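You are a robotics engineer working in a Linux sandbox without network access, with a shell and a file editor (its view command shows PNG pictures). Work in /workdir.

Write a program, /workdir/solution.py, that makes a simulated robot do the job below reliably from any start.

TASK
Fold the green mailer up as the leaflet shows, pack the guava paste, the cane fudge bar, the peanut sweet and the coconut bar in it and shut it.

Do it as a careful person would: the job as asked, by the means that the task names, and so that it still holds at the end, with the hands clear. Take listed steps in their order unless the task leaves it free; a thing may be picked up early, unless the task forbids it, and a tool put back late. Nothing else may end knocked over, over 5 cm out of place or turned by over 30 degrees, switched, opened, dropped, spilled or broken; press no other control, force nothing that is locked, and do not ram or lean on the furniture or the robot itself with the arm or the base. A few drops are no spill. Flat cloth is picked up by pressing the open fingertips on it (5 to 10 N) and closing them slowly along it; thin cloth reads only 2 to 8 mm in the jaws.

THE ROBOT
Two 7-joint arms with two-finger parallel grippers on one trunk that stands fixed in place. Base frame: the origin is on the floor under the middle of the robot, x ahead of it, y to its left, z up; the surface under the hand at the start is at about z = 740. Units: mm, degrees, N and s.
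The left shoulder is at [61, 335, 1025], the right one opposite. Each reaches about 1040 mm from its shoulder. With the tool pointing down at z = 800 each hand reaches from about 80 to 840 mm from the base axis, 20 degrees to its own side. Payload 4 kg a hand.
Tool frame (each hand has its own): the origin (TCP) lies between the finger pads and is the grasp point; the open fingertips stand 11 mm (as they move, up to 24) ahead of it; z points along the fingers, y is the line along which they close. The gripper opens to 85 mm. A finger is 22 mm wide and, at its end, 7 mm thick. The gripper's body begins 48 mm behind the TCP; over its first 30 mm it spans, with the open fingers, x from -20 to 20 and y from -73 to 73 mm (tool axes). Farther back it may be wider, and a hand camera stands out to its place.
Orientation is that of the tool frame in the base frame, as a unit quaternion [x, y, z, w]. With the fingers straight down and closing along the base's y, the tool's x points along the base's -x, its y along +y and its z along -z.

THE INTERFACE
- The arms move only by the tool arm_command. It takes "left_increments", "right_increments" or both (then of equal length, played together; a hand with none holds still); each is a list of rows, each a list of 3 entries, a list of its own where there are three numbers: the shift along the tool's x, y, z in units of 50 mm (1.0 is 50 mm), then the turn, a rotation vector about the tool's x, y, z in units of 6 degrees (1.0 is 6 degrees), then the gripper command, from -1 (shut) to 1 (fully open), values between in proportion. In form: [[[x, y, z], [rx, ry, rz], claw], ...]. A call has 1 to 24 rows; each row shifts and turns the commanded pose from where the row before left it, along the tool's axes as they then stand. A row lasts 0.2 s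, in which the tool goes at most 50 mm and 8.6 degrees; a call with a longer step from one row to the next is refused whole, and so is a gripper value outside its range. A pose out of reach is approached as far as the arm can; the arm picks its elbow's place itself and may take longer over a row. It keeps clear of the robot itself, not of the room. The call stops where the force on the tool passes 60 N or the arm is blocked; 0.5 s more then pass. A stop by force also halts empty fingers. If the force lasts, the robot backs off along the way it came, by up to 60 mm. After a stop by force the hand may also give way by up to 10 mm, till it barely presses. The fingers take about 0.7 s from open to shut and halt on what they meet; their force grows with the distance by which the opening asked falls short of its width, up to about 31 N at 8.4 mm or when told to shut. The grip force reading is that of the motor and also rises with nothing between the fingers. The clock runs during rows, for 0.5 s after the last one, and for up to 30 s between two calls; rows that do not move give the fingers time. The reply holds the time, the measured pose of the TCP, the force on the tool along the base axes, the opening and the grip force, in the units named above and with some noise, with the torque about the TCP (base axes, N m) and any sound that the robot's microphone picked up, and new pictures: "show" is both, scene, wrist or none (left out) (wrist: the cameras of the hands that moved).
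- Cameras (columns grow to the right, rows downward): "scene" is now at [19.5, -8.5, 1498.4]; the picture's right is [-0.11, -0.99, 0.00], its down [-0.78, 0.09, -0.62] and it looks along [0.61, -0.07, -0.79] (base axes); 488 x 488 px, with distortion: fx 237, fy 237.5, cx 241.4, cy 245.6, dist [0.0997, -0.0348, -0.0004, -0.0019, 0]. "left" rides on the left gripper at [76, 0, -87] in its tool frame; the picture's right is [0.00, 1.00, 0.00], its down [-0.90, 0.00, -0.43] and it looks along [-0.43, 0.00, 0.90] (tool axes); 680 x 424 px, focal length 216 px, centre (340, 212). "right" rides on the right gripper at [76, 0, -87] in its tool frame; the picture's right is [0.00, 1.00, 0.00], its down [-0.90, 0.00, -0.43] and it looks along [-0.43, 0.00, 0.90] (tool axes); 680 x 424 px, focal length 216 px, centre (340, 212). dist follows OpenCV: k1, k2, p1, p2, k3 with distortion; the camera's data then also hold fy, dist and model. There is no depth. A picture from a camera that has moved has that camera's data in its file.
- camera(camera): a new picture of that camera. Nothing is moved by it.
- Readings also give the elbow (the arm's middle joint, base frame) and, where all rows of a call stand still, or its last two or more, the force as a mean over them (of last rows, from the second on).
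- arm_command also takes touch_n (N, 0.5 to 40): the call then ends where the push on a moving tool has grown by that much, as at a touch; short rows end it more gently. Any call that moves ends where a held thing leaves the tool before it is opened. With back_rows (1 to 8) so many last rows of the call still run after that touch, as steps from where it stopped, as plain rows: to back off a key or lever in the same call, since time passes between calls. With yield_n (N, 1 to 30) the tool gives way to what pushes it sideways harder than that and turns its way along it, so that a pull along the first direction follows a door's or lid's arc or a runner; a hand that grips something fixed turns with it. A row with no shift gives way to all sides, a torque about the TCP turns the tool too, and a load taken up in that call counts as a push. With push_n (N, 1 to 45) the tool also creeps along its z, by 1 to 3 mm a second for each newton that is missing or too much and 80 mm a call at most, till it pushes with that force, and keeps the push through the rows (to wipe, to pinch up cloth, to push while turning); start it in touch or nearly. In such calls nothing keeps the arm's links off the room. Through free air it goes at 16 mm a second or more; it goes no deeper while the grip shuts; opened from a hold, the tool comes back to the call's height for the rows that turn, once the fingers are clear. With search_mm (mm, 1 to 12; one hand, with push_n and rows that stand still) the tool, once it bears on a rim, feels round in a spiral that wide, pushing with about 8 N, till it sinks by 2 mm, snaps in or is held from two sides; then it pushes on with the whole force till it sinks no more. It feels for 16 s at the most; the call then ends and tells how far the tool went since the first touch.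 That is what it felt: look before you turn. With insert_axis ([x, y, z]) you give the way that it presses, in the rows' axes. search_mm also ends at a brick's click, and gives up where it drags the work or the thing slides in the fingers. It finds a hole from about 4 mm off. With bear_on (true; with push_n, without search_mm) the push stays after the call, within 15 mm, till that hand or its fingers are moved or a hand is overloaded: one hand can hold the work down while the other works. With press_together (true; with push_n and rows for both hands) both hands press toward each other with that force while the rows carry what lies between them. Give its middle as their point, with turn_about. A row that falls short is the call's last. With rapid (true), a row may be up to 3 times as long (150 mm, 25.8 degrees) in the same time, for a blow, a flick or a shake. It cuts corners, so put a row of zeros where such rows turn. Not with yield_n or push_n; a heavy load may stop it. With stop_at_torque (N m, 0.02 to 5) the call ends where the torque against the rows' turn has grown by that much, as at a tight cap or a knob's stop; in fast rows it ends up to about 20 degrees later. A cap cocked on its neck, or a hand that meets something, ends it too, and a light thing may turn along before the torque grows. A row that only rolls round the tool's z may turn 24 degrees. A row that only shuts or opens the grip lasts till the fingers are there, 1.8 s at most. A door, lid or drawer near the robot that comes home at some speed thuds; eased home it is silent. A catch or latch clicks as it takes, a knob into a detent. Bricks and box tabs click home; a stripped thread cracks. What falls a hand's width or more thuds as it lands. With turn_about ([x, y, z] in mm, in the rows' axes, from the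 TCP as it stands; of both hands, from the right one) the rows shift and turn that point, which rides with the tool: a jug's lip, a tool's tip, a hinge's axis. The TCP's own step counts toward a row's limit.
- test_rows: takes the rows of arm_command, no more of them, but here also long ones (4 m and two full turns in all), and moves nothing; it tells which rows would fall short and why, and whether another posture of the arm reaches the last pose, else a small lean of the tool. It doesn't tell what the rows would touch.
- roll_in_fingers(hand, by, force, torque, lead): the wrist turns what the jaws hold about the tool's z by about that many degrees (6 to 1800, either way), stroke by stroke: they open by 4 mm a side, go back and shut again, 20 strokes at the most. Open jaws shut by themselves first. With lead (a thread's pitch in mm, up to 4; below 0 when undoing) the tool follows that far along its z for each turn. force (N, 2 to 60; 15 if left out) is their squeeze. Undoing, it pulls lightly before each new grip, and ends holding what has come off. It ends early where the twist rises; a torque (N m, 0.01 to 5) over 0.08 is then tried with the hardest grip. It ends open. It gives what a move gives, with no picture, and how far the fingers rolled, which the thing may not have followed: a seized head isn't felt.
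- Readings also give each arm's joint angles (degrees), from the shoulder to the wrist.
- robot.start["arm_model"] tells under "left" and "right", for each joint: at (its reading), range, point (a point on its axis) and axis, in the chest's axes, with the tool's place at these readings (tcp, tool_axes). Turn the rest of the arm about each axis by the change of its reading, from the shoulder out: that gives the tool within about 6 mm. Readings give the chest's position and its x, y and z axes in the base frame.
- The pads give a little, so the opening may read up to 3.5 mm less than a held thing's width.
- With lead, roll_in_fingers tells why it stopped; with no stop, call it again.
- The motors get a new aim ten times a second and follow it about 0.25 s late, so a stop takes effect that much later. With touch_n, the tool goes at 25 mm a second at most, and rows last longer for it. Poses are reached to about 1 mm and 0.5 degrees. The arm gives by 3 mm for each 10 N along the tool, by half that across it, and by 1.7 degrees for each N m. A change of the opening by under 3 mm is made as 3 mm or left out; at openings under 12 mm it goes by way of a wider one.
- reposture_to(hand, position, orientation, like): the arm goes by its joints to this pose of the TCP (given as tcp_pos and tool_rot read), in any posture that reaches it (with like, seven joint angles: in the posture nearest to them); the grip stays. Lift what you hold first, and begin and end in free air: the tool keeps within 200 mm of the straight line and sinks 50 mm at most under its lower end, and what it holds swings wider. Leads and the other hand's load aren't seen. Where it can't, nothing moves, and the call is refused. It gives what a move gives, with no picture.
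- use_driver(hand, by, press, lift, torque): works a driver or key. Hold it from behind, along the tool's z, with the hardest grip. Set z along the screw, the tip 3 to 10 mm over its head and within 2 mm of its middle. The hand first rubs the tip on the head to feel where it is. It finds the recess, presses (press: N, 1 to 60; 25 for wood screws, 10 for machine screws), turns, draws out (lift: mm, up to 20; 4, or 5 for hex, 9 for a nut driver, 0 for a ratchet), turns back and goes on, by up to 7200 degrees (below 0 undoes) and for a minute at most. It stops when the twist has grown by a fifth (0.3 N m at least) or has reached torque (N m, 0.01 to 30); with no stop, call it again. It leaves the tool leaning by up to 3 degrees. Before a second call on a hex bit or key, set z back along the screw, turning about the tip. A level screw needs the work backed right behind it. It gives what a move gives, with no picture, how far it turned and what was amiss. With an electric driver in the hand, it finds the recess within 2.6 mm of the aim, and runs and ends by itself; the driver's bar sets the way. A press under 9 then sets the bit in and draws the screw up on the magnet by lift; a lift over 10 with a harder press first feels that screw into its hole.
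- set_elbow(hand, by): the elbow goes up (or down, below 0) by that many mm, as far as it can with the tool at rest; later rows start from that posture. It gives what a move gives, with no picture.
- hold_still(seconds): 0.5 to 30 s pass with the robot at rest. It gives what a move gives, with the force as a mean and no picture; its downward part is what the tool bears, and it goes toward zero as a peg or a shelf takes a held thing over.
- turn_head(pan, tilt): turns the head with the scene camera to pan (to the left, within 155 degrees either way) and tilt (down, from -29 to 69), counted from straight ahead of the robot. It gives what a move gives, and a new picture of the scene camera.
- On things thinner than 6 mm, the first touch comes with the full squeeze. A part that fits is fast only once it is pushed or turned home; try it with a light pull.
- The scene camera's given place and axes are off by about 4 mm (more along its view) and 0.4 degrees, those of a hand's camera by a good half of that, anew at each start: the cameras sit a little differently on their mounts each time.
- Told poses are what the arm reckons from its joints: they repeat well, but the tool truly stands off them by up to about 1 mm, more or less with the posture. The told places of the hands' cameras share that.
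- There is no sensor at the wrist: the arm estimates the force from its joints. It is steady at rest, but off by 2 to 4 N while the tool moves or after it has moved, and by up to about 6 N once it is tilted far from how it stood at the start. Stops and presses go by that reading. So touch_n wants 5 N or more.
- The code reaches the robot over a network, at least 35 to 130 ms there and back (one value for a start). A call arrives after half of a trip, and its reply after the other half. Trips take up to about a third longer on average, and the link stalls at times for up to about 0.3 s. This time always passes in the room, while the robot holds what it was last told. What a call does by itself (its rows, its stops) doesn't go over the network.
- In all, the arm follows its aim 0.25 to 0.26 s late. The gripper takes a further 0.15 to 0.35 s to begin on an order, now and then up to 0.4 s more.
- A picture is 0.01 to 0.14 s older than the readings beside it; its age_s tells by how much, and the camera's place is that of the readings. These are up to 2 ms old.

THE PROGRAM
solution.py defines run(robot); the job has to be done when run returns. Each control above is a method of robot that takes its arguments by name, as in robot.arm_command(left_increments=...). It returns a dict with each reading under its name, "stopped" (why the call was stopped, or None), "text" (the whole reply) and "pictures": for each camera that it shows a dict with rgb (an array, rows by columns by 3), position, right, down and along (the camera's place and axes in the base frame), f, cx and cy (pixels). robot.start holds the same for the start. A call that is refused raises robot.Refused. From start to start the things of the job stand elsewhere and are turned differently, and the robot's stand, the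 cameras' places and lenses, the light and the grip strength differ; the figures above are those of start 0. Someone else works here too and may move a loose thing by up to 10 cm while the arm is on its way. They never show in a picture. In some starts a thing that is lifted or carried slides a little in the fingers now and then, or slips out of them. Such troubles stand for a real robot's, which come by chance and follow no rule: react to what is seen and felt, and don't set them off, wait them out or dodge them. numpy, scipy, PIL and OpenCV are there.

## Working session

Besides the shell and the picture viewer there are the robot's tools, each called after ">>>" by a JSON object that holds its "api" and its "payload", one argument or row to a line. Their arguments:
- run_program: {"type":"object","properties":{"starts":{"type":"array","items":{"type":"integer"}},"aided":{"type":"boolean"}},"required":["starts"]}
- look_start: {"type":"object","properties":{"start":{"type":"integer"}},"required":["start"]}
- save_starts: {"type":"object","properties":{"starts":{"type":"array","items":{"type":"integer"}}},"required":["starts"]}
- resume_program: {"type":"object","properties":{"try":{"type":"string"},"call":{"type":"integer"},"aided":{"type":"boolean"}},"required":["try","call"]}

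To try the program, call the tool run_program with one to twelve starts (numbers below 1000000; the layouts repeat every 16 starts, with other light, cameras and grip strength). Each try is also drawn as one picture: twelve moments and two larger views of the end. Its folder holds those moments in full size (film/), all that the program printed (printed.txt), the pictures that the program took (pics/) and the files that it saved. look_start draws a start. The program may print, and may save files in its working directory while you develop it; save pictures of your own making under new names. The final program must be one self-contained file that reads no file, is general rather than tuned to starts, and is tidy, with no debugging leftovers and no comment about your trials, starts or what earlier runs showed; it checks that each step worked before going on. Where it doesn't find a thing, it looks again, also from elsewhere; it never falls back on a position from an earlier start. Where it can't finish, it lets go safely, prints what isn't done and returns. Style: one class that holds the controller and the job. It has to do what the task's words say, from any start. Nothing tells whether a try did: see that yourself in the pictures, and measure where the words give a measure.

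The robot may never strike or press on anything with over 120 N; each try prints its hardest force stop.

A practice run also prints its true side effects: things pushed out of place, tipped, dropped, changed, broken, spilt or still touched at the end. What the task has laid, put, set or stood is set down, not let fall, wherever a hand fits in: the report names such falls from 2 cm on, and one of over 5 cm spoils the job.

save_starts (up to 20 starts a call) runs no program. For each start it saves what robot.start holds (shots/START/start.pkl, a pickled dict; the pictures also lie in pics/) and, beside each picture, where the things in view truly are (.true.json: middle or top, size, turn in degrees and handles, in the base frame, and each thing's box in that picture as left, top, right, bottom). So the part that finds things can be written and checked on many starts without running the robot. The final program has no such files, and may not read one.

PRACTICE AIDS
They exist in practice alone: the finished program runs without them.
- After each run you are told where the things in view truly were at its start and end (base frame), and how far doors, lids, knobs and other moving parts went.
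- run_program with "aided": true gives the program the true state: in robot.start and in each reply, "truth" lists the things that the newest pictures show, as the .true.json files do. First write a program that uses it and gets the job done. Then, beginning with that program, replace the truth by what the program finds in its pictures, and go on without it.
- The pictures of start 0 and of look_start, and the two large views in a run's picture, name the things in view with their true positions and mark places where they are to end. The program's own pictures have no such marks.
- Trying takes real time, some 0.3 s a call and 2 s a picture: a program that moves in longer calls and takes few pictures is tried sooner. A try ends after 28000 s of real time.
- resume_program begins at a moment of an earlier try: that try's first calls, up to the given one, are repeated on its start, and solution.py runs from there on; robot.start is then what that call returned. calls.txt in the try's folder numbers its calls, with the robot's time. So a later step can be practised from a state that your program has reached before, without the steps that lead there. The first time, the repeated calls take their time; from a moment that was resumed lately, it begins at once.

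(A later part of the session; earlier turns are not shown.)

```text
truly, at the end (base frame, mm): green mailer right wall top middle [593.0, -90.0, 800.0], turned to 89.9 degrees (shut 90.0, open 0.0); green mailer left wall top middle [589.0, 91.0, 800.0], turned to 86.9 degrees (shut 90.0, open 0.0); green mailer right outer wall middle [593.0, -93.0, 771.0], turned to 89.5 degrees (shut 90.0, open 0.0); green mailer left outer wall middle [589.0, 94.0, 771.0], turned to 89.5 degrees (shut 90.0, open 0.0); green mailer right lid wing middle [594.0, -82.0, 776.0], turned to 88.9 degrees (shut 90.0, open 0.0); green mailer left lid wing middle [590.0, 83.0, 776.0], turned to 88.9 degrees (shut 90.0, open 0.0); green mailer right inner wall middle [593.0, -86.0, 771.0], turned to 89.4 degrees (shut 90.0, open 0.0); green mailer left inner wall middle [589.0, 87.0, 771.0], turned to 92.4 degrees (shut 90.0, open 0.0); green mailer lid middle [592.0, 0.0, 797.0], turned to 91.4 degrees (shut 90.0, open 0.0); green mailer back wall middle [645.0, 2.0, 771.0], turned to 91.1 degrees (shut 90.0, open 0.0); green mailer tuck flap middle [540.0, -1.0, 769.0], turned to 88.1 degrees (shut 90.0, open 0.0); green mailer front wall middle [537.0, -1.0, 770.0], turned to 89.2 degrees (shut 90.0, open 0.0); leaflet middle [955.0, 2.0, 873.0], turned -87.0 degrees
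truly, parts that move: green mailer right front ear turns from 90 (shut) to 0 (open) degrees: -0 at the start, -27.9 to 169.9 on the way, 89.5 at the end; green mailer right wall top turns from 90 (shut) to 0 (open) degrees: 0 at the start, 0 to 98.9 on the way, 89.9 at the end; green mailer right inner wall turns from 90 (shut) to 0 (open) degrees: 0 at the start, 0 to 106.7 on the way, 89.4 at the end; green mailer right outer wall turns from 90 (shut) to 0 (open) degrees: -0 at the start, -0 to 90.4 on the way, 89.5 at the end; green mailer left front ear turns from 90 (shut) to 0 (open) degrees: -0 at the start, -27.9 to 170.8 on the way, 89.5 at the end; green mailer left inner wall turns from 90 (shut) to 0 (open) degrees: 0 at the start, 0 to 107.7 on the way, 92.4 at the end; green mailer left wall top turns from 90 (shut) to 0 (open) degrees: 0 at the start, 0 to 94.8 on the way, 86.9 at the end; green mailer front wall turns from 90 (shut) to 0 (open) degrees: 0 at the start, -2.7 to 146.5 on the way, 89.2 at the end
The mailer is folded, packed and shut.

start 117: the program ran to its end; ended at 668 s after 374 calls; force stops 0; side effects: none; picture: runs/033_start117/film.png
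truly, at the start (base frame, mm): green mailer middle [559.0, -18.0, 741.0], turned -108.0 degrees; guava paste middle [643.0, 394.0, 750.0], turned -101.0 degrees; green mailer inside top [563.0, -19.0, 743.0], turned -108.0 degrees; cane fudge bar middle [817.0, 178.0, 750.0], turned -113.0 degrees; peanut sweet middle [481.0, -312.0, 749.0], turned -47.0 degrees; coconut bar middle [742.0, -303.0, 749.0], turned 82.0 degrees; green mailer right inner wall middle [500.0, -195.0, 741.0], turned to 0.0 degrees (shut 90.0, open 0.0); green mailer right wall top middle [510.0, -165.0, 741.0], turned to 0.0 degrees (shut 90.0, open 0.0); green mailer right outer wall middle [520.0, -134.0, 741.0], turned to -0.0 degrees (shut 90.0, open 0.0); green mailer left front ear middle [517.0, 116.0, 741.0], turned to -0.0 degrees (shut 90.0, open 0.0); green mailer left inner wall middle [618.0, 159.0, 741.0], turned to 0.0 degrees (shut 90.0, open 0.0); green mailer right back ear middle [600.0, -152.0, 741.0], turned to 0.0 degrees (shut 90.0, open 0.0); green mailer right front ear middle [445.0, -100.0, 741.0], turned to -0.0 degrees (shut 90.0, open 0.0); green mailer left wall top middle [608.0, 129.0, 741.0], turned to 0.0 degrees (shut 90.0, open 0.0); green mailer left outer wall middle [598.0, 98.0, 741.0], turned to -0.0 degrees (shut 90.0, open 0.0); green mailer right lid wing middle [683.0, -168.0, 741.0], turned to 0.0 degrees (shut 90.0, open 0.0)
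truly, at the end (base frame, mm): green mailer right wall top middle [596.0, -92.0, 799.0], turned to 92.6 degrees (shut 90.0, open 0.0); green mailer left wall top middle [590.0, 88.0, 800.0], turned to 87.0 degrees (shut 90.0, open 0.0); green mailer right outer wall middle [596.0, -95.0, 771.0], turned to 89.5 degrees (shut 90.0, open 0.0); green mailer right lid wing middle [597.0, -84.0, 776.0], turned to 88.9 degrees (shut 90.0, open 0.0); green mailer left outer wall middle [590.0, 92.0, 771.0], turned to 89.5 degrees (shut 90.0, open 0.0); green mailer left lid wing middle [591.0, 81.0, 776.0], turned to 88.9 degrees (shut 90.0, open 0.0); green mailer right inner wall middle [596.0, -88.0, 771.0], turned to 86.7 degrees (shut 90.0, open 0.0); green mailer left inner wall middle [590.0, 85.0, 771.0], turned to 92.3 degrees (shut 90.0, open 0.0); green mailer lid middle [593.0, -2.0, 797.0], turned to 91.5 degrees (shut 90.0, open 0.0); green mailer back wall middle [646.0, 0.0, 771.0], turned to 91.0 degrees (shut 90.0, open 0.0); green mailer tuck flap middle [542.0, -4.0, 769.0], turned to 88.0 degrees (shut 90.0, open 0.0); green mailer front wall middle [539.0, -4.0, 770.0], turned to 89.3 degrees (shut 90.0, open 0.0); leaflet middle [930.0, -94.0, 873.0], turned -86.0 degrees
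truly, parts that move: green mailer right inner wall turns from 90 (shut) to 0 (open) degrees: 0 at the start, 0 to 109 on the way, 86.7 at the end; green mailer right wall top turns from 90 (shut) to 0 (open) degrees: 0 at the start, 0 to 99.2 on the way, 92.6 at the end; green mailer right outer wall turns from 90 (shut) to 0 (open) degrees: -0 at the start, -0 to 90.4 on the way, 89.5 at the end; green mailer left front ear turns from 90 (shut) to 0 (open) degrees: -0 at the start, -27.1 to 169.5 on the way, 89.5 at the end; green mailer left inner wall turns from 90 (shut) to 0 (open) degrees: 0 at the start, 0 to 109.2 on the way, 92.3 at the end; green mailer right back ear turns from 90 (shut) to 0 (open) degrees: 0 at the start, -27.9 to 169.3 on the way, 89.5 at the end; green mailer right front ear turns from 90 (shut) to 0 (open) degrees: -0 at the start, -27.1 to 170.9 on the way, 89.5 at the end; green mailer left wall top turns from 90 (shut) to 0 (open) degrees: 0 at the start, 0 to 96.9 on the way, 87 at the end
The mailer is folded, packed and shut.

start 118: the program ran to its end; ended at 829 s after 547 calls; force stops 0; side effects: none; picture: runs/033_start118/film.png
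truly, at the start (base frame, mm): green mailer middle [649.0, -67.0, 741.0], turned 57.0 degrees; guava paste middle [517.0, 295.0, 750.0], turned 157.0 degrees; green mailer inside top [646.0, -64.0, 743.0], turned 57.0 degrees; cane fudge bar middle [653.0, 260.0, 750.0], turned 170.0 degrees; peanut sweet middle [700.0, -321.0, 749.0], turned -152.0 degrees; coconut bar middle [478.0, -285.0, 749.0], turned 4.0 degrees; green mailer tuck flap middle [446.0, 65.0, 741.0], turned to -0.0 degrees (shut 90.0, open 0.0); green mailer right lid wing middle [566.0, 110.0, 741.0], turned to 0.0 degrees (shut 90.0, open 0.0); green mailer left back ear middle [519.0, -118.0, 741.0], turned to 0.0 degrees (shut 90.0, open 0.0); green mailer lid middle [511.0, 23.0, 741.0], turned to -0.0 degrees (shut 90.0, open 0.0); green mailer left inner wall middle [548.0, -223.0, 741.0], turned to 0.0 degrees (shut 90.0, open 0.0); green mailer left lid wing middle [454.0, -63.0, 741.0], turned to 0.0 degrees (shut 90.0, open 0.0); green mailer left wall top middle [565.0, -197.0, 741.0], turned to 0.0 degrees (shut 90.0, open 0.0); green mailer left outer wall middle [582.0, -169.0, 741.0], turned to -0.0 degrees (shut 90.0, open 0.0); green mailer right back ear middle [642.0, 73.0, 741.0], turned to 0.0 degrees (shut 90.0, open 0.0); green mailer back wall middle [579.0, -21.0, 741.0], turned to -0.0 degrees (shut 90.0, open 0.0)
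truly, at the end (base frame, mm): green mailer left wall top middle [593.0, 89.0, 800.0], turned to 88.6 degrees (shut 90.0, open 0.0); green mailer right wall top middle [598.0, -92.0, 800.0], turned to 86.6 degrees (shut 90.0, open 0.0); green mailer left outer wall middle [593.0, 92.0, 771.0], turned to 89.5 degrees (shut 90.0, open 0.0); green mailer right outer wall middle [598.0, -95.0, 771.0], turned to 89.5 degrees (shut 90.0, open 0.0); green mailer left lid wing middle [594.0, 81.0, 776.0], turned to 88.9 degrees (shut 90.0, open 0.0); green mailer right lid wing middle [599.0, -84.0, 776.0], turned to 88.9 degrees (shut 90.0, open 0.0); green mailer left inner wall middle [593.0, 85.0, 771.0], turned to 90.7 degrees (shut 90.0, open 0.0); green mailer right inner wall middle [598.0, -88.0, 771.0], turned to 92.6 degrees (shut 90.0, open 0.0); green mailer lid middle [596.0, -1.0, 797.0], turned to 91.5 degrees (shut 90.0, open 0.0); green mailer back wall middle [649.0, 0.0, 771.0], turned to 91.1 degrees (shut 90.0, open 0.0); green mailer tuck flap middle [544.0, -3.0, 769.0], turned to 88.0 degrees (shut 90.0, open 0.0); green mailer front wall middle [541.0, -3.0, 770.0], turned to 89.3 degrees (shut 90.0, open 0.0); leaflet middle [953.0, -98.0, 873.0], turned -92.0 degrees
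truly, parts that move: green mailer tuck flap turns from 90 (shut) to 0 (open) degrees: -0 at the start, -0 to 111.7 on the way, 88 at the end; green mailer right lid wing turns from 90 (shut) to 0 (open) degrees: 0 at the start, 0 to 93.3 on the way, 88.9 at the end; green mailer left back ear turns from 90 (shut) to 0 (open) degrees: 0 at the start, -26 to 169.5 on the way, 89.5 at the end; green mailer lid turns from 90 (shut) to 0 (open) degrees: -0 at the start, -10 to 91.5 on the way, 91.5 at the end; green mailer left inner wall turns from 90 (shut) to 0 (open) degrees: 0 at the start, 0 to 107.4 on the way, 90.7 at the end; green mailer left lid wing turns from 90 (shut) to 0 (open) degrees: 0 at the start, -0.3 to 91.7 on the way, 88.9 at the end; green mailer left wall top turns from 90 (shut) to 0 (open) degrees: 0 at the start, 0 to 94.5 on the way, 88.6 at the end; green mailer left outer wall turns from 90 (shut) to 0 (open) degrees: -0 at the start, -0 to 90.5 on the way, 89.5 at the end
The mailer is folded, packed and shut.

start 119: the program ran to its end; ended at 691 s after 392 calls; force stops 0; side effects: none; picture: runs/033_start119/film.png
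truly, at the start (base frame, mm): green mailer middle [572.0, -114.0, 741.0], turned -75.0 degrees; guava paste middle [535.0, 185.0, 750.0], turned -59.0 degrees; green mailer inside top [576.0, -113.0, 743.0], turned -75.0 degrees; cane fudge bar middle [714.0, 202.0, 750.0], turned 14.0 degrees; peanut sweet middle [520.0, -349.0, 749.0], turned -44.0 degrees; coconut bar middle [773.0, -356.0, 749.0], turned -69.0 degrees; green mailer left inner wall middle [523.0, 66.0, 741.0], turned to 0.0 degrees (shut 90.0, open 0.0); green mailer left wall top middle [531.0, 35.0, 741.0], turned to 0.0 degrees (shut 90.0, open 0.0); green mailer left outer wall middle [540.0, 4.0, 741.0], turned to -0.0 degrees (shut 90.0, open 0.0); green mailer left back ear middle [621.0, 17.0, 741.0], turned to 0.0 degrees (shut 90.0, open 0.0); green mailer left front ear middle [463.0, -26.0, 741.0], turned to -0.0 degrees (shut 90.0, open 0.0); green mailer left lid wing middle [704.0, 29.0, 741.0], turned to 0.0 degrees (shut 90.0, open 0.0); green mailer back wall middle [652.0, -92.0, 741.0], turned to -0.0 degrees (shut 90.0, open 0.0); green mailer front wall middle [492.0, -136.0, 741.0], turned to 0.0 degrees (shut 90.0, open 0.0); green mailer right front ear middle [523.0, -245.0, 741.0], turned to -0.0 degrees (shut 90.0, open 0.0); green mailer lid middle [731.0, -71.0, 741.0], turned to -0.0 degrees (shut 90.0, open 0.0)
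truly, at the end (base frame, mm): green mailer right wall top middle [596.0, -91.0, 800.0], turned to 86.7 degrees (shut 90.0, open 0.0); green mailer left wall top middle [591.0, 89.0, 800.0], turned to 86.5 degrees (shut 90.0, open 0.0); green mailer right outer wall middle [596.0, -94.0, 771.0], turned to 89.5 degrees (shut 90.0, open 0.0); green mailer right lid wing middle [596.0, -83.0, 776.0], turned to 88.9 degrees (shut 90.0, open 0.0); green mailer left outer wall middle [591.0, 93.0, 771.0], turned to 89.5 degrees (shut 90.0, open 0.0); green mailer left lid wing middle [592.0, 82.0, 776.0], turned to 88.9 degrees (shut 90.0, open 0.0); green mailer right inner wall middle [595.0, -87.0, 771.0], turned to 92.6 degrees (shut 90.0, open 0.0); green mailer left inner wall middle [591.0, 86.0, 771.0], turned to 92.8 degrees (shut 90.0, open 0.0); green mailer lid middle [594.0, -1.0, 797.0], turned to 91.4 degrees (shut 90.0, open 0.0); green mailer back wall middle [647.0, 0.0, 771.0], turned to 91.1 degrees (shut 90.0, open 0.0); green mailer tuck flap middle [542.0, -2.0, 769.0], turned to 88.1 degrees (shut 90.0, open 0.0); green mailer front wall middle [539.0, -2.0, 770.0], turned to 89.2 degrees (shut 90.0, open 0.0); leaflet middle [956.0, -212.0, 873.0], turned -93.0 degrees
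truly, parts that move: green mailer left inner wall turns from 90 (shut) to 0 (open) degrees: 0 at the start, 0 to 108.3 on the way, 92.8 at the end; green mailer left wall top turns from 90 (shut) to 0 (open) degrees: 0 at the start, 0 to 97.4 on the way, 86.5 at the end; green mailer left outer wall turns from 90 (shut) to 0 (open) degrees: -0 at the start, -0 to 90.5 on the way, 89.5 at the end; green mailer left back ear turns from 90 (shut) to 0 (open) degrees: 0 at the start, -27.9 to 168.3 on the way, 89.5 at the end; green mailer left front ear turns from 90 (shut) to 0 (open) degrees: -0 at the start, -26.6 to 169.8 on the way, 89.5 at the end; green mailer left lid wing turns from 90 (shut) to 0 (open) degrees: 0 at the start, -0.6 to 92 on the way, 88.9 at the end; green mailer back wall turns from 90 (shut) to 0 (open) degrees: -0 at the start, -0.3 to 146.6 on the way, 91.1 at the end; green mailer front wall turns from 90 (shut) to 0 (open) degrees: 0 at the start, -2.9 to 145.9 on the way, 89.2 at the end
The mailer is folded, packed and shut.
```

```bash
cd /workdir; ls runs | tail -20; ls runs/033_start108; ls runs/033_start108/pics | head -80; wc solution.py
```

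```text
030_start38
030_start39
030_start40
030_start41
030_start43
030_start90
031_start36
032_start36
033_start108
033_start109
033_start110
033_start111
033_start112
033_start113
033_start114
033_start115
033_start116
033_start117
033_start118
033_start119
calls.txt
film
film.png
pics
printed.txt
solution.py
000_left.json
000_left.png
000_right.json
000_right.png
000_scene.json
000_scene.png
001_scene.json
001_scene.png
007_scene.json
007_scene.png
008_left.json
008_left.png
009_right.json
009_right.png
013_scene.json
013_scene.png
014_left.json
014_left.png
015_right.json
015_right.png
020_scene.json
020_scene.png
021_right.json
021_right.png
022_left.json
022_left.png
026_right.json
026_right.png
028_right.json
028_right.png
030_right.json
030_right.png
039_right.json
039_right.png
042_right.json
042_right.png
057_right.json
057_right.png
060_right.json
060_right.png
074_scene.json
074_scene.png
075_right.json
075_right.png
076_left.json
076_left.png
079_scene.json
079_scene.png
080_right.json
080_right.png
081_left.json
081_left.png
086_scene.json
086_scene.png
087_right.json
087_right.png
088_left.json
088_left.png
091_scene.json
091_scene.png
092_right.json
092_right.png
093_left.json
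093_left.png
096_scene.json
096_scene.png
097_right.json
097_right.png
098_left.json
098_left.png
103_scene.json
103_scene.png
104_right.json
104_right.png
105_left.json
105_left.png
108_scene.json
108_scene.png
109_right.json
109_right.png
 1376  8871 72710 solution.py
```

```bash
cd /workdir; cat solution.py | head -700
```

```text
"""Fold the green mailer, pack the four sweets in it and shut it.

Box coordinates: u runs along the mailer's long side, v from its front wall to its lid and h up from the
table. A hand, and the side of the box that it works on, is k = 1 (right) or k = -1 (left).
"""
import cv2
import numpy as np
from scipy.linalg import block_diag
from scipy.optimize import minimize
from scipy.spatial.transform import Rotation

HANDS = {1: 'right', -1: 'left'}
CAMERAS = ('scene', 'left', 'right')
MOUNT_SPREAD = {'scene': (4, 0.4), 'left': (2.3, 0.25), 'right': (2.3, 0.25)}  # mm and degrees
TABLE = 740.0
UP = np.array([0.0, 0.0, 1.0])
DOWN = np.diag([-1.0, 1.0, -1.0])  # fingers down, closing along y, camera toward the robot
ELBOW_OUT = [-35, 38, -75, 88, 35, 84, 138]  # joint angles to start work from
ELBOW_OUT_CAMERA_IN = [-25, 70, -92, 65, 68, 97, 40]
SHOULDER = np.array([61, 335, 1025])
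WRIST = 310  # from the TCP back to the wrist
ARM = 705  # from the shoulder to the wrist, nearly stretched
SKIN = 1.25  # half the card's thickness
TIP = 24.2  # the shut fingertips stand this far ahead of the TCP
CREASE_TIME = 16  # seconds that a wall is held overbent, so that it springs back to upright
HALF_SHUT = 56  # the lid's angle while the tuck flap is folded
PIVOT = (0, 48)  # the middle of the flat blank
WORK_ZONE = [(-245, 245, 15, 122), (0, 290, 122, 232)]  # the table that the hands need while they fold

# The hand as balls (x, y, z, radius) in its tool frame, and the open box as blocks (middle, half size).
HAND_SHAPE = [(0, 0, -100, 55), (0, 0, -170, 58), (0, 0, -245, 58), (0, 0, -320, 60),
              (78, 0, -98, 34), (-42, 0, -100, 28),
              *[(x, side * y, z, radius) for side in (1, -1)
                for x, y, z, radius in ((58, 25, -158, 42), (0, 50, -66, 36), (0, 48, -28, 28))]]
OPEN_BOX = [((0, 0, 0), (97, 60, 60)), ((0, 55, 0), (131, 15, 160)), ((0, 55, 0), (80, 22, 218))]

# The die-cut blank. Panel: (parent, point on its crease, axis of the crease, outline).
PANELS = {
    'base': (None, None, None, [(-93, -54), (93, -54), (93, 54), (-93, 54)]),
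    'front': ('base', (0, -54), (-1, 0), [(-89.5, -111.5), (89.5, -111.5), (89.5, -54), (-89.5, -54)]),
    'back': ('base', (0, 54), (1, 0), [(-89.5, 54), (89.5, 54), (89.5, 112), (-89.5, 112)]),
    'lid': ('back', (0, 112), (1, 0), [(-83, 112), (83, 112), (83, 217), (-83, 217)]),
    'tuck': ('lid', (0, 217), (1, 0), [(-77.5, 217), (77.5, 217), (77.5, 249), (71.5, 261.5), (58, 268),
                                       (-58, 268), (-71.5, 261.5), (-77.5, 249)]),
}
EAR = [(89.5, 57), (136, 57), (139, 61), (139, 93), (114.5, 107.5), (89.5, 109)]
SIDE = {
    'front ear': ('front', 89.5, [(u, -v) for u, v in EAR]),
    'back ear': ('back', 89.5, EAR),
    'outer': ('base', 93, [(93, -55), (151, -55), (151, 55), (93, 55)]),
    'top': ('outer', 151, [(151, -51), (158, -51), (158, 51), (151, 51)]),
    'inner': ('top', 158, [(158, -51), (213.5, -48), (213.5, 48), (158, 51)]),
    'wing': ('lid', 83, [(83, 113), (98, 119), (110, 129), (122.5, 144), (130.5, 159), (130.5, 192), (83, 209.5)]),
}
PANELS.update({(name, k): ((parent, k) if parent in SIDE else parent, (crease * k, 0), (0, -k),
                           [(u * k, v) for u, v in outline])
               for k in HANDS for name, (parent, crease, outline) in SIDE.items()})
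LID = ('lid', 'tuck', ('wing', 1), ('wing', -1))

# Sweet: length, width, height, whether its wrapper is dark with light print, and the ranges of its top's
# redness (log r/g) and yellowness (log gg/rb) against the table's. In glare a sweet can pass for one that
# comes later in this list.
SWEETS = {
    'guava paste': (66, 40, 20, True, (0.0, 3.0), (-3.0, -0.3)),
    'cane fudge bar': (64, 38, 20, True, (-0.17, 0.17), (-0.22, 0.35)),
    'peanut sweet': (58, 38, 18, False, (-0.35, 0.12), (0.07, 3.0)),
    'coconut bar': (68, 34, 18, False, (-0.45, -0.13), (-0.15, 0.1)),
}


def sind(angle):
    return np.sin(np.radians(angle))


def cosd(angle):
    return np.cos(np.radians(angle))


def wrap(angle, period=360):
    return (angle + period / 2) % period - period / 2


def rot(axis, angle):
    """Matrix of a turn by angle degrees about axis."""
    return cv2.Rodrigues(np.asarray(axis, float) * np.radians(angle) / np.linalg.norm(axis))[0]


def reach(opening):
    """How far the fingertips stand ahead of the TCP at this opening."""
    return np.sqrt(57.5 ** 2 - (opening / 2 - 5.5) ** 2) - 33


class Job:
    """The controller and the job. A step that can't be finished raises RuntimeError."""

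    def __init__(self, robot):
        self.robot = robot
        self.state = robot.start
        self.aim = {k: self.pose(k) for k in HANDS}
        self.grip = {k: min(85.0, self.width(k)) for k in HANDS}
        self.mount = {camera: np.zeros(6) for camera in CAMERAS}
        self.mount_certainty = np.eye(18)
        self.box = np.zeros(3)
        self.angles = dict.fromkeys(PANELS, 0.0)
        self.rim, self.face = self.samples()
        self.sweets = {}
        self.packed = []
        self.edge = None
        self.table_views = []
        self.clicks = 0

    def pose(self, k):
        hand = HANDS[k]
        return (np.array(self.state[hand + '_tcp_pos'], float),
                Rotation.from_quat(self.state[hand + '_tool_rot']).as_matrix())

    def width(self, k):
        return float(self.state[HANDS[k] + '_gripper_width'])

    # ---------------------------------------------------------------- moving

    def note(self, reply):
        self.state = reply
        self.clicks += reply['text'].count('click')

    def path(self, k, way, step, turn):
        """One pose a row through the waypoints (position, orientation, opening); what is left out stays."""
        now, poses = (*self.aim[k], self.grip[k]), []
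        for point in way:
            goal = [old if new is None else new for old, new in zip(now, (*point, None, None))]
            shift = np.asarray(goal[0], float) - now[0]
            twist = Rotation.from_matrix(now[1].T @ goal[1]).as_rotvec()
            count = int(max(np.linalg.norm(shift) / step, np.degrees(np.linalg.norm(twist)) / turn) - 1e-6) + 1
            poses += [(now[0] + shift * i / count, now[1] @ cv2.Rodrigues(twist * i / count)[0], goal[2])
                      for i in range(1, count + 1)]
            now = poses[-1]
        return poses or [now]

    def row(self, k, position, orientation, opening):
        last_position, last_orientation = self.aim[k]
        self.aim[k], self.grip[k] = (position, orientation), opening
        return [(last_orientation.T @ (position - last_position) / 50).round(6).tolist(),
                (Rotation.from_matrix(last_orientation.T @ orientation).as_rotvec(degrees=True) / 6).round(6).tolist(),
                float(np.clip(opening / 42.5 - 1, -1, 1))]

    def move_both(self, ways, step=45, turn=8, rest=0, loaded=False, **options):
        """Play each hand's waypoints together, step mm and turn degrees a row, then rest so many rows.

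        Returns False where a touch ended the move or, in a loaded move, the load left the fingers.
        """
        paths = {k: self.path(k, way, step, turn) for k, way in ways.items()}
        count = max(map(len, paths.values())) + rest
        paths = {k: poses + poses[-1:] * (count - len(poses)) for k, poses in paths.items()}
        for first in range(0, count, 24):
            rows = {HANDS[k] + '_increments': [self.row(k, *pose) for pose in poses[first:first + 24]]
                    for k, poses in paths.items()}
            self.note(self.robot.arm_command(**rows, **options))
            stopped, text = self.state['stopped'], self.state['text']
            if not stopped and 'short by' not in text:
                continue
            aimed, self.aim = self.aim, {k: self.pose(k) for k in HANDS}
            if stopped and 'held thing' in text and not loaded:
                done = first + int(text.split('in row ')[1].split()[0].strip(':,')) - 1
                rest_of_way = {k: paths[k][done:] if k in paths else [aimed[k]] for k in HANDS}
                return self.move_both(rest_of_way, max(step, 25), turn, **options)
            if stopped and ('held thing' in text or 'touch_n' in options):
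                return False
            raise RuntimeError(stopped or 'a pose is out of reach')
        return True

    def move(self, k, *way, **options):
        return self.move_both({k: way}, **options)

    def wait(self, seconds):
        self.note(self.robot.hold_still(seconds=seconds))

    def raised(self, k, by):
        return (self.aim[k][0] + UP * by,)

    def drawn_back(self, k, by):
        return (self.aim[k][0] - self.aim[k][1][:, 2] * by,)

    def reposture(self, k, position, orientation, like):
        self.state = self.robot.reposture_to(hand=HANDS[k], position=[float(x) for x in position], like=like,
                                             orientation=Rotation.from_matrix(orientation).as_quat().tolist())
        self.aim[k] = np.array(position, float), orientation

    def go_home(self):
        """Both hands high over the table's sides, fingers down, each arm with its elbow out and its wrist unwound."""
        self.move_both({k: [self.raised(k, max(0, TABLE + 200 - self.aim[k][0][2])),
                            (np.array([520, -330 * k, 1070]),)] for k in HANDS})
        for k in HANDS:
            self.reposture(k, self.aim[k][0], DOWN, ELBOW_OUT)

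    def withdraw(self):
        """Let go and bring both hands clear, wherever they are."""
        self.aim = {k: self.pose(k) for k in HANDS}
        self.move_both({k: [(None, None, max(self.grip[k], self.width(k) + 22) if self.width(k) > 1.5 else None)]
                        for k in HANDS}, rest=4)
        self.move_both({k: [self.drawn_back(k, 90)] for k in HANDS}, step=20)
        self.go_home()

    # ---------------------------------------------------------------- poses in box coordinates

    def axes(self):
        return rot(UP, self.box[2])

    def at(self, u, v, h):
        return np.array([*self.box[:2], TABLE]) + self.axes() @ [u, v, h]

    def local(self, k):
        return self.axes().T @ (self.pose(k)[0] - self.at(0, 0, 0))

    def shifted(self, k, u, v, h):
        return (self.aim[k][0] + self.axes() @ [u, v, h],)

    def lean(self, k, tilt=0, toward=0, yaw=0):
        """Fingers down and closing along u, the wrist leaning by tilt toward an azimuth (0 outward, 90 the lid)."""
        axis = [-sind(toward), k * cosd(toward), 0]
        return self.axes() @ rot(axis, tilt) @ rot(UP, 90 + k * yaw) @ DOWN

    def tip_at(self, u, v, h, orientation, opening=0):
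        """The waypoint that puts the middle of the fingertips at a point."""
        return self.at(u, v, h) - orientation[:, 2] * reach(opening), orientation, opening

    def touch(self, point, into, orientation):
        """The waypoint at which the shut fingertips touch the plane through point, going along into."""
        normal = self.axes() @ into
        x, y, z = orientation.T @ normal
        proud = 11 * abs(x) + max(7 * abs(y), 12 * abs(y) - 6 * z)
        return self.at(*point) - orientation[:, 2] * TIP - normal * proud, orientation, 0

    def perch(self, k):
        """The waypoint beside the box from which the hand's camera looks down on it."""
        return self.tip_at(215 * k, 50, 135, self.lean(k, 15))

    # ---------------------------------------------------------------- pictures

    def picture(self, camera):
        return self.view(camera, self.robot.camera(camera=camera)['pictures'][camera])

    @staticmethod
    def view(camera, picture):
        """A picture with its camera's data and with what in it is green card and what is table."""
        rgb = np.asarray(picture['rgb'], np.float32)
        red, green, blue = cv2.split(cv2.GaussianBlur(rgb, (0, 0), 0.8))
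        tint = (green - red) / (green + red + 12)
        wood = (tint < -0.04) & (red > blue + 14)
        return dict(camera=camera, rgb=rgb, place=np.array(picture['position'], float),
                    axes=np.array([picture['right'], picture['down'], picture['along']], float),
                    focal=np.array([picture['f'], picture.get('fy', picture['f'])], float),
                    centre=np.array([picture['cx'], picture['cy']]) - 0.5, lens=picture.get('dist'),
                    contrast=rgb[..., 1] - rgb[..., 0],
                    green=((tint > 0.06) & (green > blue + 2)).astype(np.float32),
                    wood=wood.astype(np.float32), table=np.median(rgb[wood] if wood.any() else rgb[0], 0))

    def project(self, view, points, mount=None):
        """Pixels and depths of points. mount: how the camera sits off its told place (mm) and axes (degrees)."""
        mount = self.mount[view['camera']] if mount is None else mount
        local = ((points - view['place']) @ view['axes'].T - mount[:3]) @ cv2.Rodrigues(np.radians(mount[3:]))[0]
        depth = local[..., 2]
        x, y = np.moveaxis(np.clip(local[..., :2] / np.maximum(depth, 1)[..., None], -20, 20), -1, 0)
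        if view['lens'] is not None:
            k1, k2, p1, p2, k3 = view['lens']
            r = np.minimum(x * x + y * y, 2.5)
            gain = 1 + r * (k1 + r * (k2 + r * k3))
            x, y = x * gain + 2 * p1 * x * y + p2 * (r + 2 * x * x), y * gain + p1 * (r + 2 * y * y) + 2 * p2 * x * y
        pixels = np.stack([x, y], -1) * view['focal'] + view['centre']
        return pixels, depth

    @staticmethod
    def read(image, pixels):
        """The image's values at an array (rows, columns, 2) of pixels, zero outside it."""
        return cv2.remap(image, pixels.astype(np.float32), None, cv2.INTER_LINEAR)

    def from_above(self, view, layer, xs, ys, height):
        """A layer of the view, laid on a level plane: rows along xs, columns along ys."""
        grid = np.stack(np.broadcast_arrays(xs[:, None], ys[None], TABLE + height), -1)
        pixels, depth = self.project(view, grid)
        pixels[depth < 10] = -9
        return self.read(view[layer], pixels)

    # ---------------------------------------------------------------- finding the mailer

    @staticmethod
    def samples():
        """Points along the panels' outlines (panel, point, outward normal) and on their faces (panel, point)."""
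        rim, face = [], []
        for index, (*_, outline) in enumerate(PANELS.values()):
            corners = np.array(outline, float)
            for a, b in zip(corners, np.roll(corners, -1, 0)):
                length = np.linalg.norm(b - a)
                normal = np.array([b[1] - a[1], a[0] - b[0]]) / length
                normal *= np.sign(normal @ (a - corners.mean(0)))
                count = int(length // 5) + 1
                rim += [(index, *(a + (b - a) * (i + 0.5) / count), 0, *normal, 0) for i in range(count)]
            contour = corners.astype(np.float32)
            face += [(index, u, v, 0) for u in range(-209, 212, 22) for v in range(-99, 269, 22)
                     if cv2.pointPolygonTest(contour, (u, v), True) > 2]
< truncated lines 300-441 >
..., ('wing', 1), ('wing', -1)]))
        start, fits = (self.box, self.angles), []
        for turn in (0, 40, 180):
            self.box, self.angles = start[0], dict(start[1])
            if turn:
                self.search(views, 132, turn)
            if not fits or self.off(fits[0][2]) > 7:
                doubt = self.fit(views, loose)
                for name in check:
                    self.angles[name] = self.likeliest(views, name, range(-10, 101, 10))
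                if check:
                    doubt = self.fit(views, loose)
                green, wood = self.cover(views, [self.box])[:, 0]
                clear = doubt < 3 and green > 0.2 and wood < (0.25 if self.packed else 0.12) * green
                fits.append((clear, green - wood - 0.04 * bool(turn), self.box, self.angles))
            clear, _, self.box, self.angles = max(fits, key=lambda fit: fit[:2])
            if clear and turn:
                if not any(self.angles.values()):
                    self.fit(views, calibrate=True)
                return
        self.box, self.angles = start
        raise RuntimeError('the mailer is not seen clearly')

    # ---------------------------------------------------------------- finding the sweets and the table's edge

    @staticmethod
    def wrapper(name, points, blur):
        """The light parts of a sweet's top at points in its own plane, less their mean, and which points count."""
        length, width, _, printed = SWEETS[name][:4]
        a, b = points[..., 0], points[..., 1]

        def block(half_length, half_width, offset=0.0):
            return 0.5 - 0.5 * np.tanh(np.maximum(np.abs(a) - half_length, np.abs(b - offset) - half_width) / blur)

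        model, used = block(length / 2, width / 2), block(length / 2 + 7, width / 2 + 7) > 0.5
        if printed:
            model = (block(length / 2 - 2.2, width / 2 - 2.2) - block(length / 2 - 3.4, width / 2 - 3.4)
                     + 0.55 * block(25, 3.3, 3) + 0.4 * block(19, 2, -9.3))
            used = block(length / 2 + 1, width / 2 + 1) > 0.5
        return used * (model - model[used].mean()), used

    def tops(self, view, name, centre, span, step, floor):
        """The level of a sweet's top seen from above: its xs and ys, its log colours and its light parts."""
        height, printed = SWEETS[name][2:4]
        xs, ys = (c + np.arange(-s, s + 0.1) for c, s in zip(centre, span))
        top = np.log(self.from_above(view, 'rgb', xs, ys, floor + height) + 10)
        light = cv2.GaussianBlur(top[..., 1], (0, 0), 1)
        if printed:
            light = cv2.morphologyEx(light, cv2.MORPH_TOPHAT, cv2.getStructuringElement(cv2.MORPH_ELLIPSE, (15, 15)))
            light *= 0.7 / (0.15 + cv2.blur(cv2.dilate(light, np.ones((15, 15))), (9, 9)))
        return xs[::step], ys[::step], top[::step, ::step], light[::step, ::step]

    def spot(self, view, name, centre, span, floor=0.0):
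        """How well (0 to 1) the best match for a sweet within span of centre fits, and its pose (x, y, yaw)."""
        printed, *ranges = SWEETS[name][3:]
        xs, ys, top, light = self.tops(view, name, centre, np.add(span, 46), 2, floor)
        fitting = cv2.erode(cv2.blur(top.max(2), (3, 3)), np.ones((11, 11))) > np.log(42)
        tint = (cv2.blur(top, (13, 13)) - np.log(view['table'] + 10)) @ [[1, -1], [-1, 2], [0, -1]]
        for values, (low, high) in zip(np.moveaxis(tint, -1, 0), ranges):
            fitting &= (low < values) & (values < high)
        for other in list(SWEETS)[:list(SWEETS).index(name)]:
            if self.sweets.get(other) is not None and not floor:
                fitting &= np.hypot(xs[:, None] - self.sweets[other][0], ys - self.sweets[other][1]) > 20
        grid = np.stack(np.meshgrid(*[np.arange(-46, 47, 2.0)] * 2, indexing='ij'), -1)
        yaws, scores = np.arange(0, 360 if printed else 180, 10), []
        for yaw in yaws:
            model, used = self.wrapper(name, grid @ rot(UP, yaw)[:2, :2], 2.0)
            mean, square, product = (cv2.filter2D(image, -1, kernel.astype(np.float32)) for image, kernel in
                                     ((light, used / used.sum()), (light ** 2, used / used.sum()), (light, model)))
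            spread = np.sqrt((square - mean ** 2 + 0.04 ** 2) * used.sum() * np.sum(model ** 2))
            scores.append(fitting * product / spread)
        scores, found = np.array(scores)[:, 23:-23, 23:-23], [(0.0, None)]
        for _ in range(20):
            turn, i, j = np.unravel_index(np.argmax(scores), scores.shape)
            if scores[turn, i, j] < 0.3:
                break
            score, pose = self.settle(view, name, np.array([xs[i + 23], ys[j + 23], yaws[turn]]), floor)
            if fitting[np.abs(xs - pose[0]).argmin(), np.abs(ys - pose[1]).argmin()]:
                found.append((score, pose))
            alike = np.abs(wrap(yaws - yaws[turn])) <= (90 if printed else 180)
            scores[alike, max(0, i - 12):i + 13, max(0, j - 12):j + 13] = 0
        return max(found, key=lambda match: match[0])

    def settle(self, view, name, pose, floor):
        """Refine a sweet's pose; its match is that of the worst fitting half of its top."""
        light = self.tops(view, name, pose[:2], (60, 60), 1, floor)[3]
        grid = np.stack(np.meshgrid(np.arange(-41, 41.1), np.arange(-27, 27.1)), -1)
        model, used = self.wrapper(name, grid, 1.6)

        def likeness(change, part):
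            seen = self.read(light, (grid @ rot(UP, pose[2] + change[2])[:2, :2].T + change[:2] + 60)[..., ::-1])[part]
            return np.mean((seen - seen.mean()) * model[part]) / np.sqrt((seen.var() + 0.04 ** 2) * model[part].var())

        change = minimize(lambda change: -likeness(change, used), np.zeros(3), method='Nelder-Mead', options=dict(
            initial_simplex=np.vstack([np.zeros(3), np.diag([1.5, 1.5, 4])]), xatol=0.1)).x
        halves = [used & (side * grid[..., i] > 0) for i in (0, 1) for side in (1, -1)]
        return min(likeness(change, half) for half in halves), pose + change

    def sight(self, views, name, centre, span, floor=0.0):
        """The pose of a sweet in the view that shows it best, or None."""
        score, pose = max((self.spot(view, name, centre, span, floor) for view in views), key=lambda match: match[0])
        return pose if score > (0.42 if SWEETS[name][3] else 0.6) else None

    def find_edge(self, views):
        """The table's front edge as x at y = 0 and its slope dx/dy, or None."""
        xs, ys = np.arange(300.0, 600), np.arange(-320.0, 321, 8)
        points = []
        for view in views:
            rgb = cv2.blur(self.from_above(view, 'rgb', xs, ys, 0), (1, 3))
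            redness = (rgb[..., 0] - rgb[..., 2]) * (rgb[..., 0] > rgb[..., 1])
            wood = cv2.blur(self.from_above(view, 'wood', xs, ys, 0), (1, 25))
            shown = self.from_above({**view, 'all': np.ones_like(view['wood'])}, 'all', xs, ys, 0) > 0.99
            bare = cv2.dilate(self.from_above(view, 'green', xs, ys, 0), np.ones((15, 1))) == 0
            step = np.roll(redness, -3, 0) - np.roll(redness, 3, 0)
            step *= (np.roll(wood, -16, 0) > 0.9) & np.roll(shown, 6, 0) & bare
            step[:8] = step[-30:] = 0
            step = cv2.GaussianBlur(step, (1, 7), 0)
            points += [(xs[step[:, j].argmax()], y) for j, y in enumerate(ys) if step[:, j].max() > 15]
        if len(points) < 20:
            return None
        x, y = np.array(points).T
        slopes = np.arange(-0.15, 0.15, 0.01)
        near = max((np.abs(x - x0 - slope * y) < 2.5 for slope in slopes for x0 in xs[::2]), key=np.sum)
        return np.polyfit(y[near], x[near], 1)[::-1] if near.sum() >= 20 else None

    # ---------------------------------------------------------------- surveying the table

    def scan(self, spread=220):
        """Pictures of the table from both hands, first of its near half, then, turned round, of its far half."""
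        views = []
        for x, z, tilt, yaw in ((560, 1030, 0, 0), (660, 975, -12, 179)):
            turned = {k: rot([0, 1, 0], tilt) @ rot(UP, -k * yaw) @ DOWN for k in HANDS}
            self.move_both({k: [([x, -spread * k, z], turned[k], 85)] for k in HANDS}, rest=2)
            views += [self.picture(camera) for camera in CAMERAS]
        self.move_both({k: [([540, -280 * k, 1030], DOWN)] for k in HANDS})
        return views

    def find_sweets(self, names, views=None):
        """Note where these sweets lie on the table, looking from other places for those not seen."""
        for spread in (220, 380, 130):
            views = views or self.scan(spread)
            for name in names:
                self.sweets[name] = self.sight([view for view in views if view['camera'] != 'scene'], name,
                                               (self.edge[0] + 260, 0), (240, 560))
            self.table_views, views = views, None
            names = [name for name in names if self.sweets[name] is None]
            if not names:
                return
        raise RuntimeError('not found: ' + ', '.join(names))

    def survey(self):
        """Find the flat mailer, which also shows how the cameras sit, then the table's edge and the sweets."""
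        self.state = self.robot.turn_head(pan=0, tilt=52)
        self.go_home()
        views = self.scan()
        self.box = np.array([610.0, 0, 0])
        self.search(views, 220, 180)
        self.fit(views)
        doubt = self.fit(views, calibrate=True)
        green, wood = self.cover(views, [self.box])[:, 0]
        if doubt > 3 or green < 0.3 or wood > 0.1 * green:
            raise RuntimeError('the mailer is not found')
        self.edge = self.find_edge(views[1:3])
        if self.edge is None:
            raise RuntimeError("the table's edge is not found")
        self.find_sweets(list(SWEETS), views)

    def at_edge(self, inset):
        """The box pose square to the table's edge, lid away from the robot, its middle so far from the edge."""
        return np.array([self.edge[0] + inset, 0, -90 - np.degrees(np.arctan(self.edge[1]))])

    def station(self):
        """The box pose at which it is packed and shut."""
        return np.array([max(590, self.edge[0] + 80), 0, -90])

    def off(self, pose):
        """How far (mm) the box is from a pose; along the table's edge counts less."""
        return np.linalg.norm(np.r_[self.box[:2] - pose[:2], wrap(self.box[2] - pose[2])] * [1, 0.4, 2])

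    # ---------------------------------------------------------------- handling the sweets

    @staticmethod
    def grasp(pose, lean, height, size, opening=None):
        """The waypoint whose fingertips, once closed to size, stand so high over the table at pose (x, y, yaw)."""
        level = rot(UP, pose[2]) @ DOWN
        orientation = level @ rot([0, 1, 0], -lean)
        tip = np.array([*pose[:2], TABLE + height + 11 * sind(abs(lean))]) + 3 * level[:, 0]
        return tip - orientation[:, 2] * reach(size), orientation, opening

    def possible(self, k, name, pose, lean, size, box):
        """Whether hand k reaches a grasp, clear of the other sweets and of the open box (a pose, or None)."""
        position, orientation, _ = self.grasp(pose, lean, 3, size)
        wrist = position - WRIST * orientation[:, 2] - SHOULDER * [1, -k, 1]
        if max(np.linalg.norm(wrist + up) for up in (0, 100 * UP, -110 * orientation[:, 2])) > ARM:
            return False
        fingers = [(x, side * (min(85, size + 30) / 2 + 5), 14, 8) for x in (-6, 6) for side in (1, -1)]
        balls = np.array(HAND_SHAPE + fingers)
        centres = position + balls[:, :3] @ orientation.T - [0, 0, TABLE]
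        blocks = [(other, (0, 0, 0), np.array(SWEETS[key][:3]) * [0.5, 0.5, 1])
                  for key, other in self.sweets.items() if key != name and other is not None]
        blocks += [(box, *block) for block in OPEN_BOX if box is not None]
        for place, middle, half in blocks:
            local = (centres - [*place[:2], 0]) @ rot(UP, place[2]) - middle
            if (np.linalg.norm(np.maximum(np.abs(local) - half, 0), axis=1) < balls[:, 3]).any():
                return False
        return True

    def plan_grasp(self, name, pose, box, to_pack=True):
        """Hand, turn from the sweet's length, lean and width of a grasp, or None. To pack, it is across the width."""
        k = 1 if pose[1] < (0 if box is None else box[1]) else -1
        leans, turns, yaws = ((12,), (0, 180), (-165, 20)) if to_pack else (
            (12, -12, 24, -24, 34, -34), (0, 180, 90, 270), (-255, 10))
        for lean in leans:
            for turn in turns:
                size, yaw = SWEETS[name][turn % 180 == 0], (k * (pose[2] + turn) - yaws[0]) % 360 + yaws[0]
                if yaw <= yaws[1] and self.possible(k, name, (*pose[:2], k * yaw), lean, size, box):
                    return k, k * yaw - pose[2], lean, size
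        return None

    def lane(self, k, x, y):
        """The nearest place to x, y at which hand k may turn as it likes beside the open box."""
        middle = self.box[1] if self.angles['outer', k] else 0
        return np.array([x, middle - k * max(255, k * (middle - y))])

    def travel(self, k, goal, lean, height, size, opening=None, **options):
        """Go to a grasp (x, y, yaw) by the lane beside the box. The hand turns where the arm has room to."""
        def at(place, yaw=goal[2]):
            return self.grasp((*place[:2], yaw), lean, height, size, opening)

        x, y, z = self.aim[k][0]
        way = [(np.r_[self.lane(k, x, y), z],)]
        if not np.allclose(at(goal)[1], self.aim[k][1], atol=0.15):
            corner = self.lane(k, min(x, 600), y)
            way += [(np.r_[corner, z],), *[at(corner, yaw) for yaw in np.linspace(self.yaw(k), goal[2], 4)[1:]]]
        return self.move(k, *way, at(self.lane(k, *goal[:2])), at(goal), **options)

    def yaw(self, k):
        """The hand's yaw, counted the way that its wrist is free to turn."""
        orientation = self.aim[k][1]
        return k * ((k * np.degrees(np.arctan2(-orientation[0, 1], orientation[1, 1])) + 290) % 360 - 290)

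    def retire(self, k):
        """Take the hand up and into its lane, facing ahead."""
        self.move(k, self.raised(k, max(0, TABLE + 125 - self.aim[k][0][2])))
        self.travel(k, np.r_[self.lane(k, min(self.aim[k][0][0], 600), 0), 0], 0, 125, 0)

    def take(self, name, plan):
        """Pick a sweet up, looking at it on the way down, in glare from beside. Returns whether the hand has it."""
        k, turn, lean, size = plan
        opening, pose = min(85, size + 30), self.sweets[name]

        def over(height, opening=None):
            return self.grasp(pose + [0, 0, turn], lean, height, size, opening)

        def hover(distance):
            position, orientation, _ = over(3)
            return position - orientation[:, 2] * distance, orientation, opening

        def glance():
            return self.sight([self.picture(HANDS[k])], name, pose[:2], (130, 130))
```

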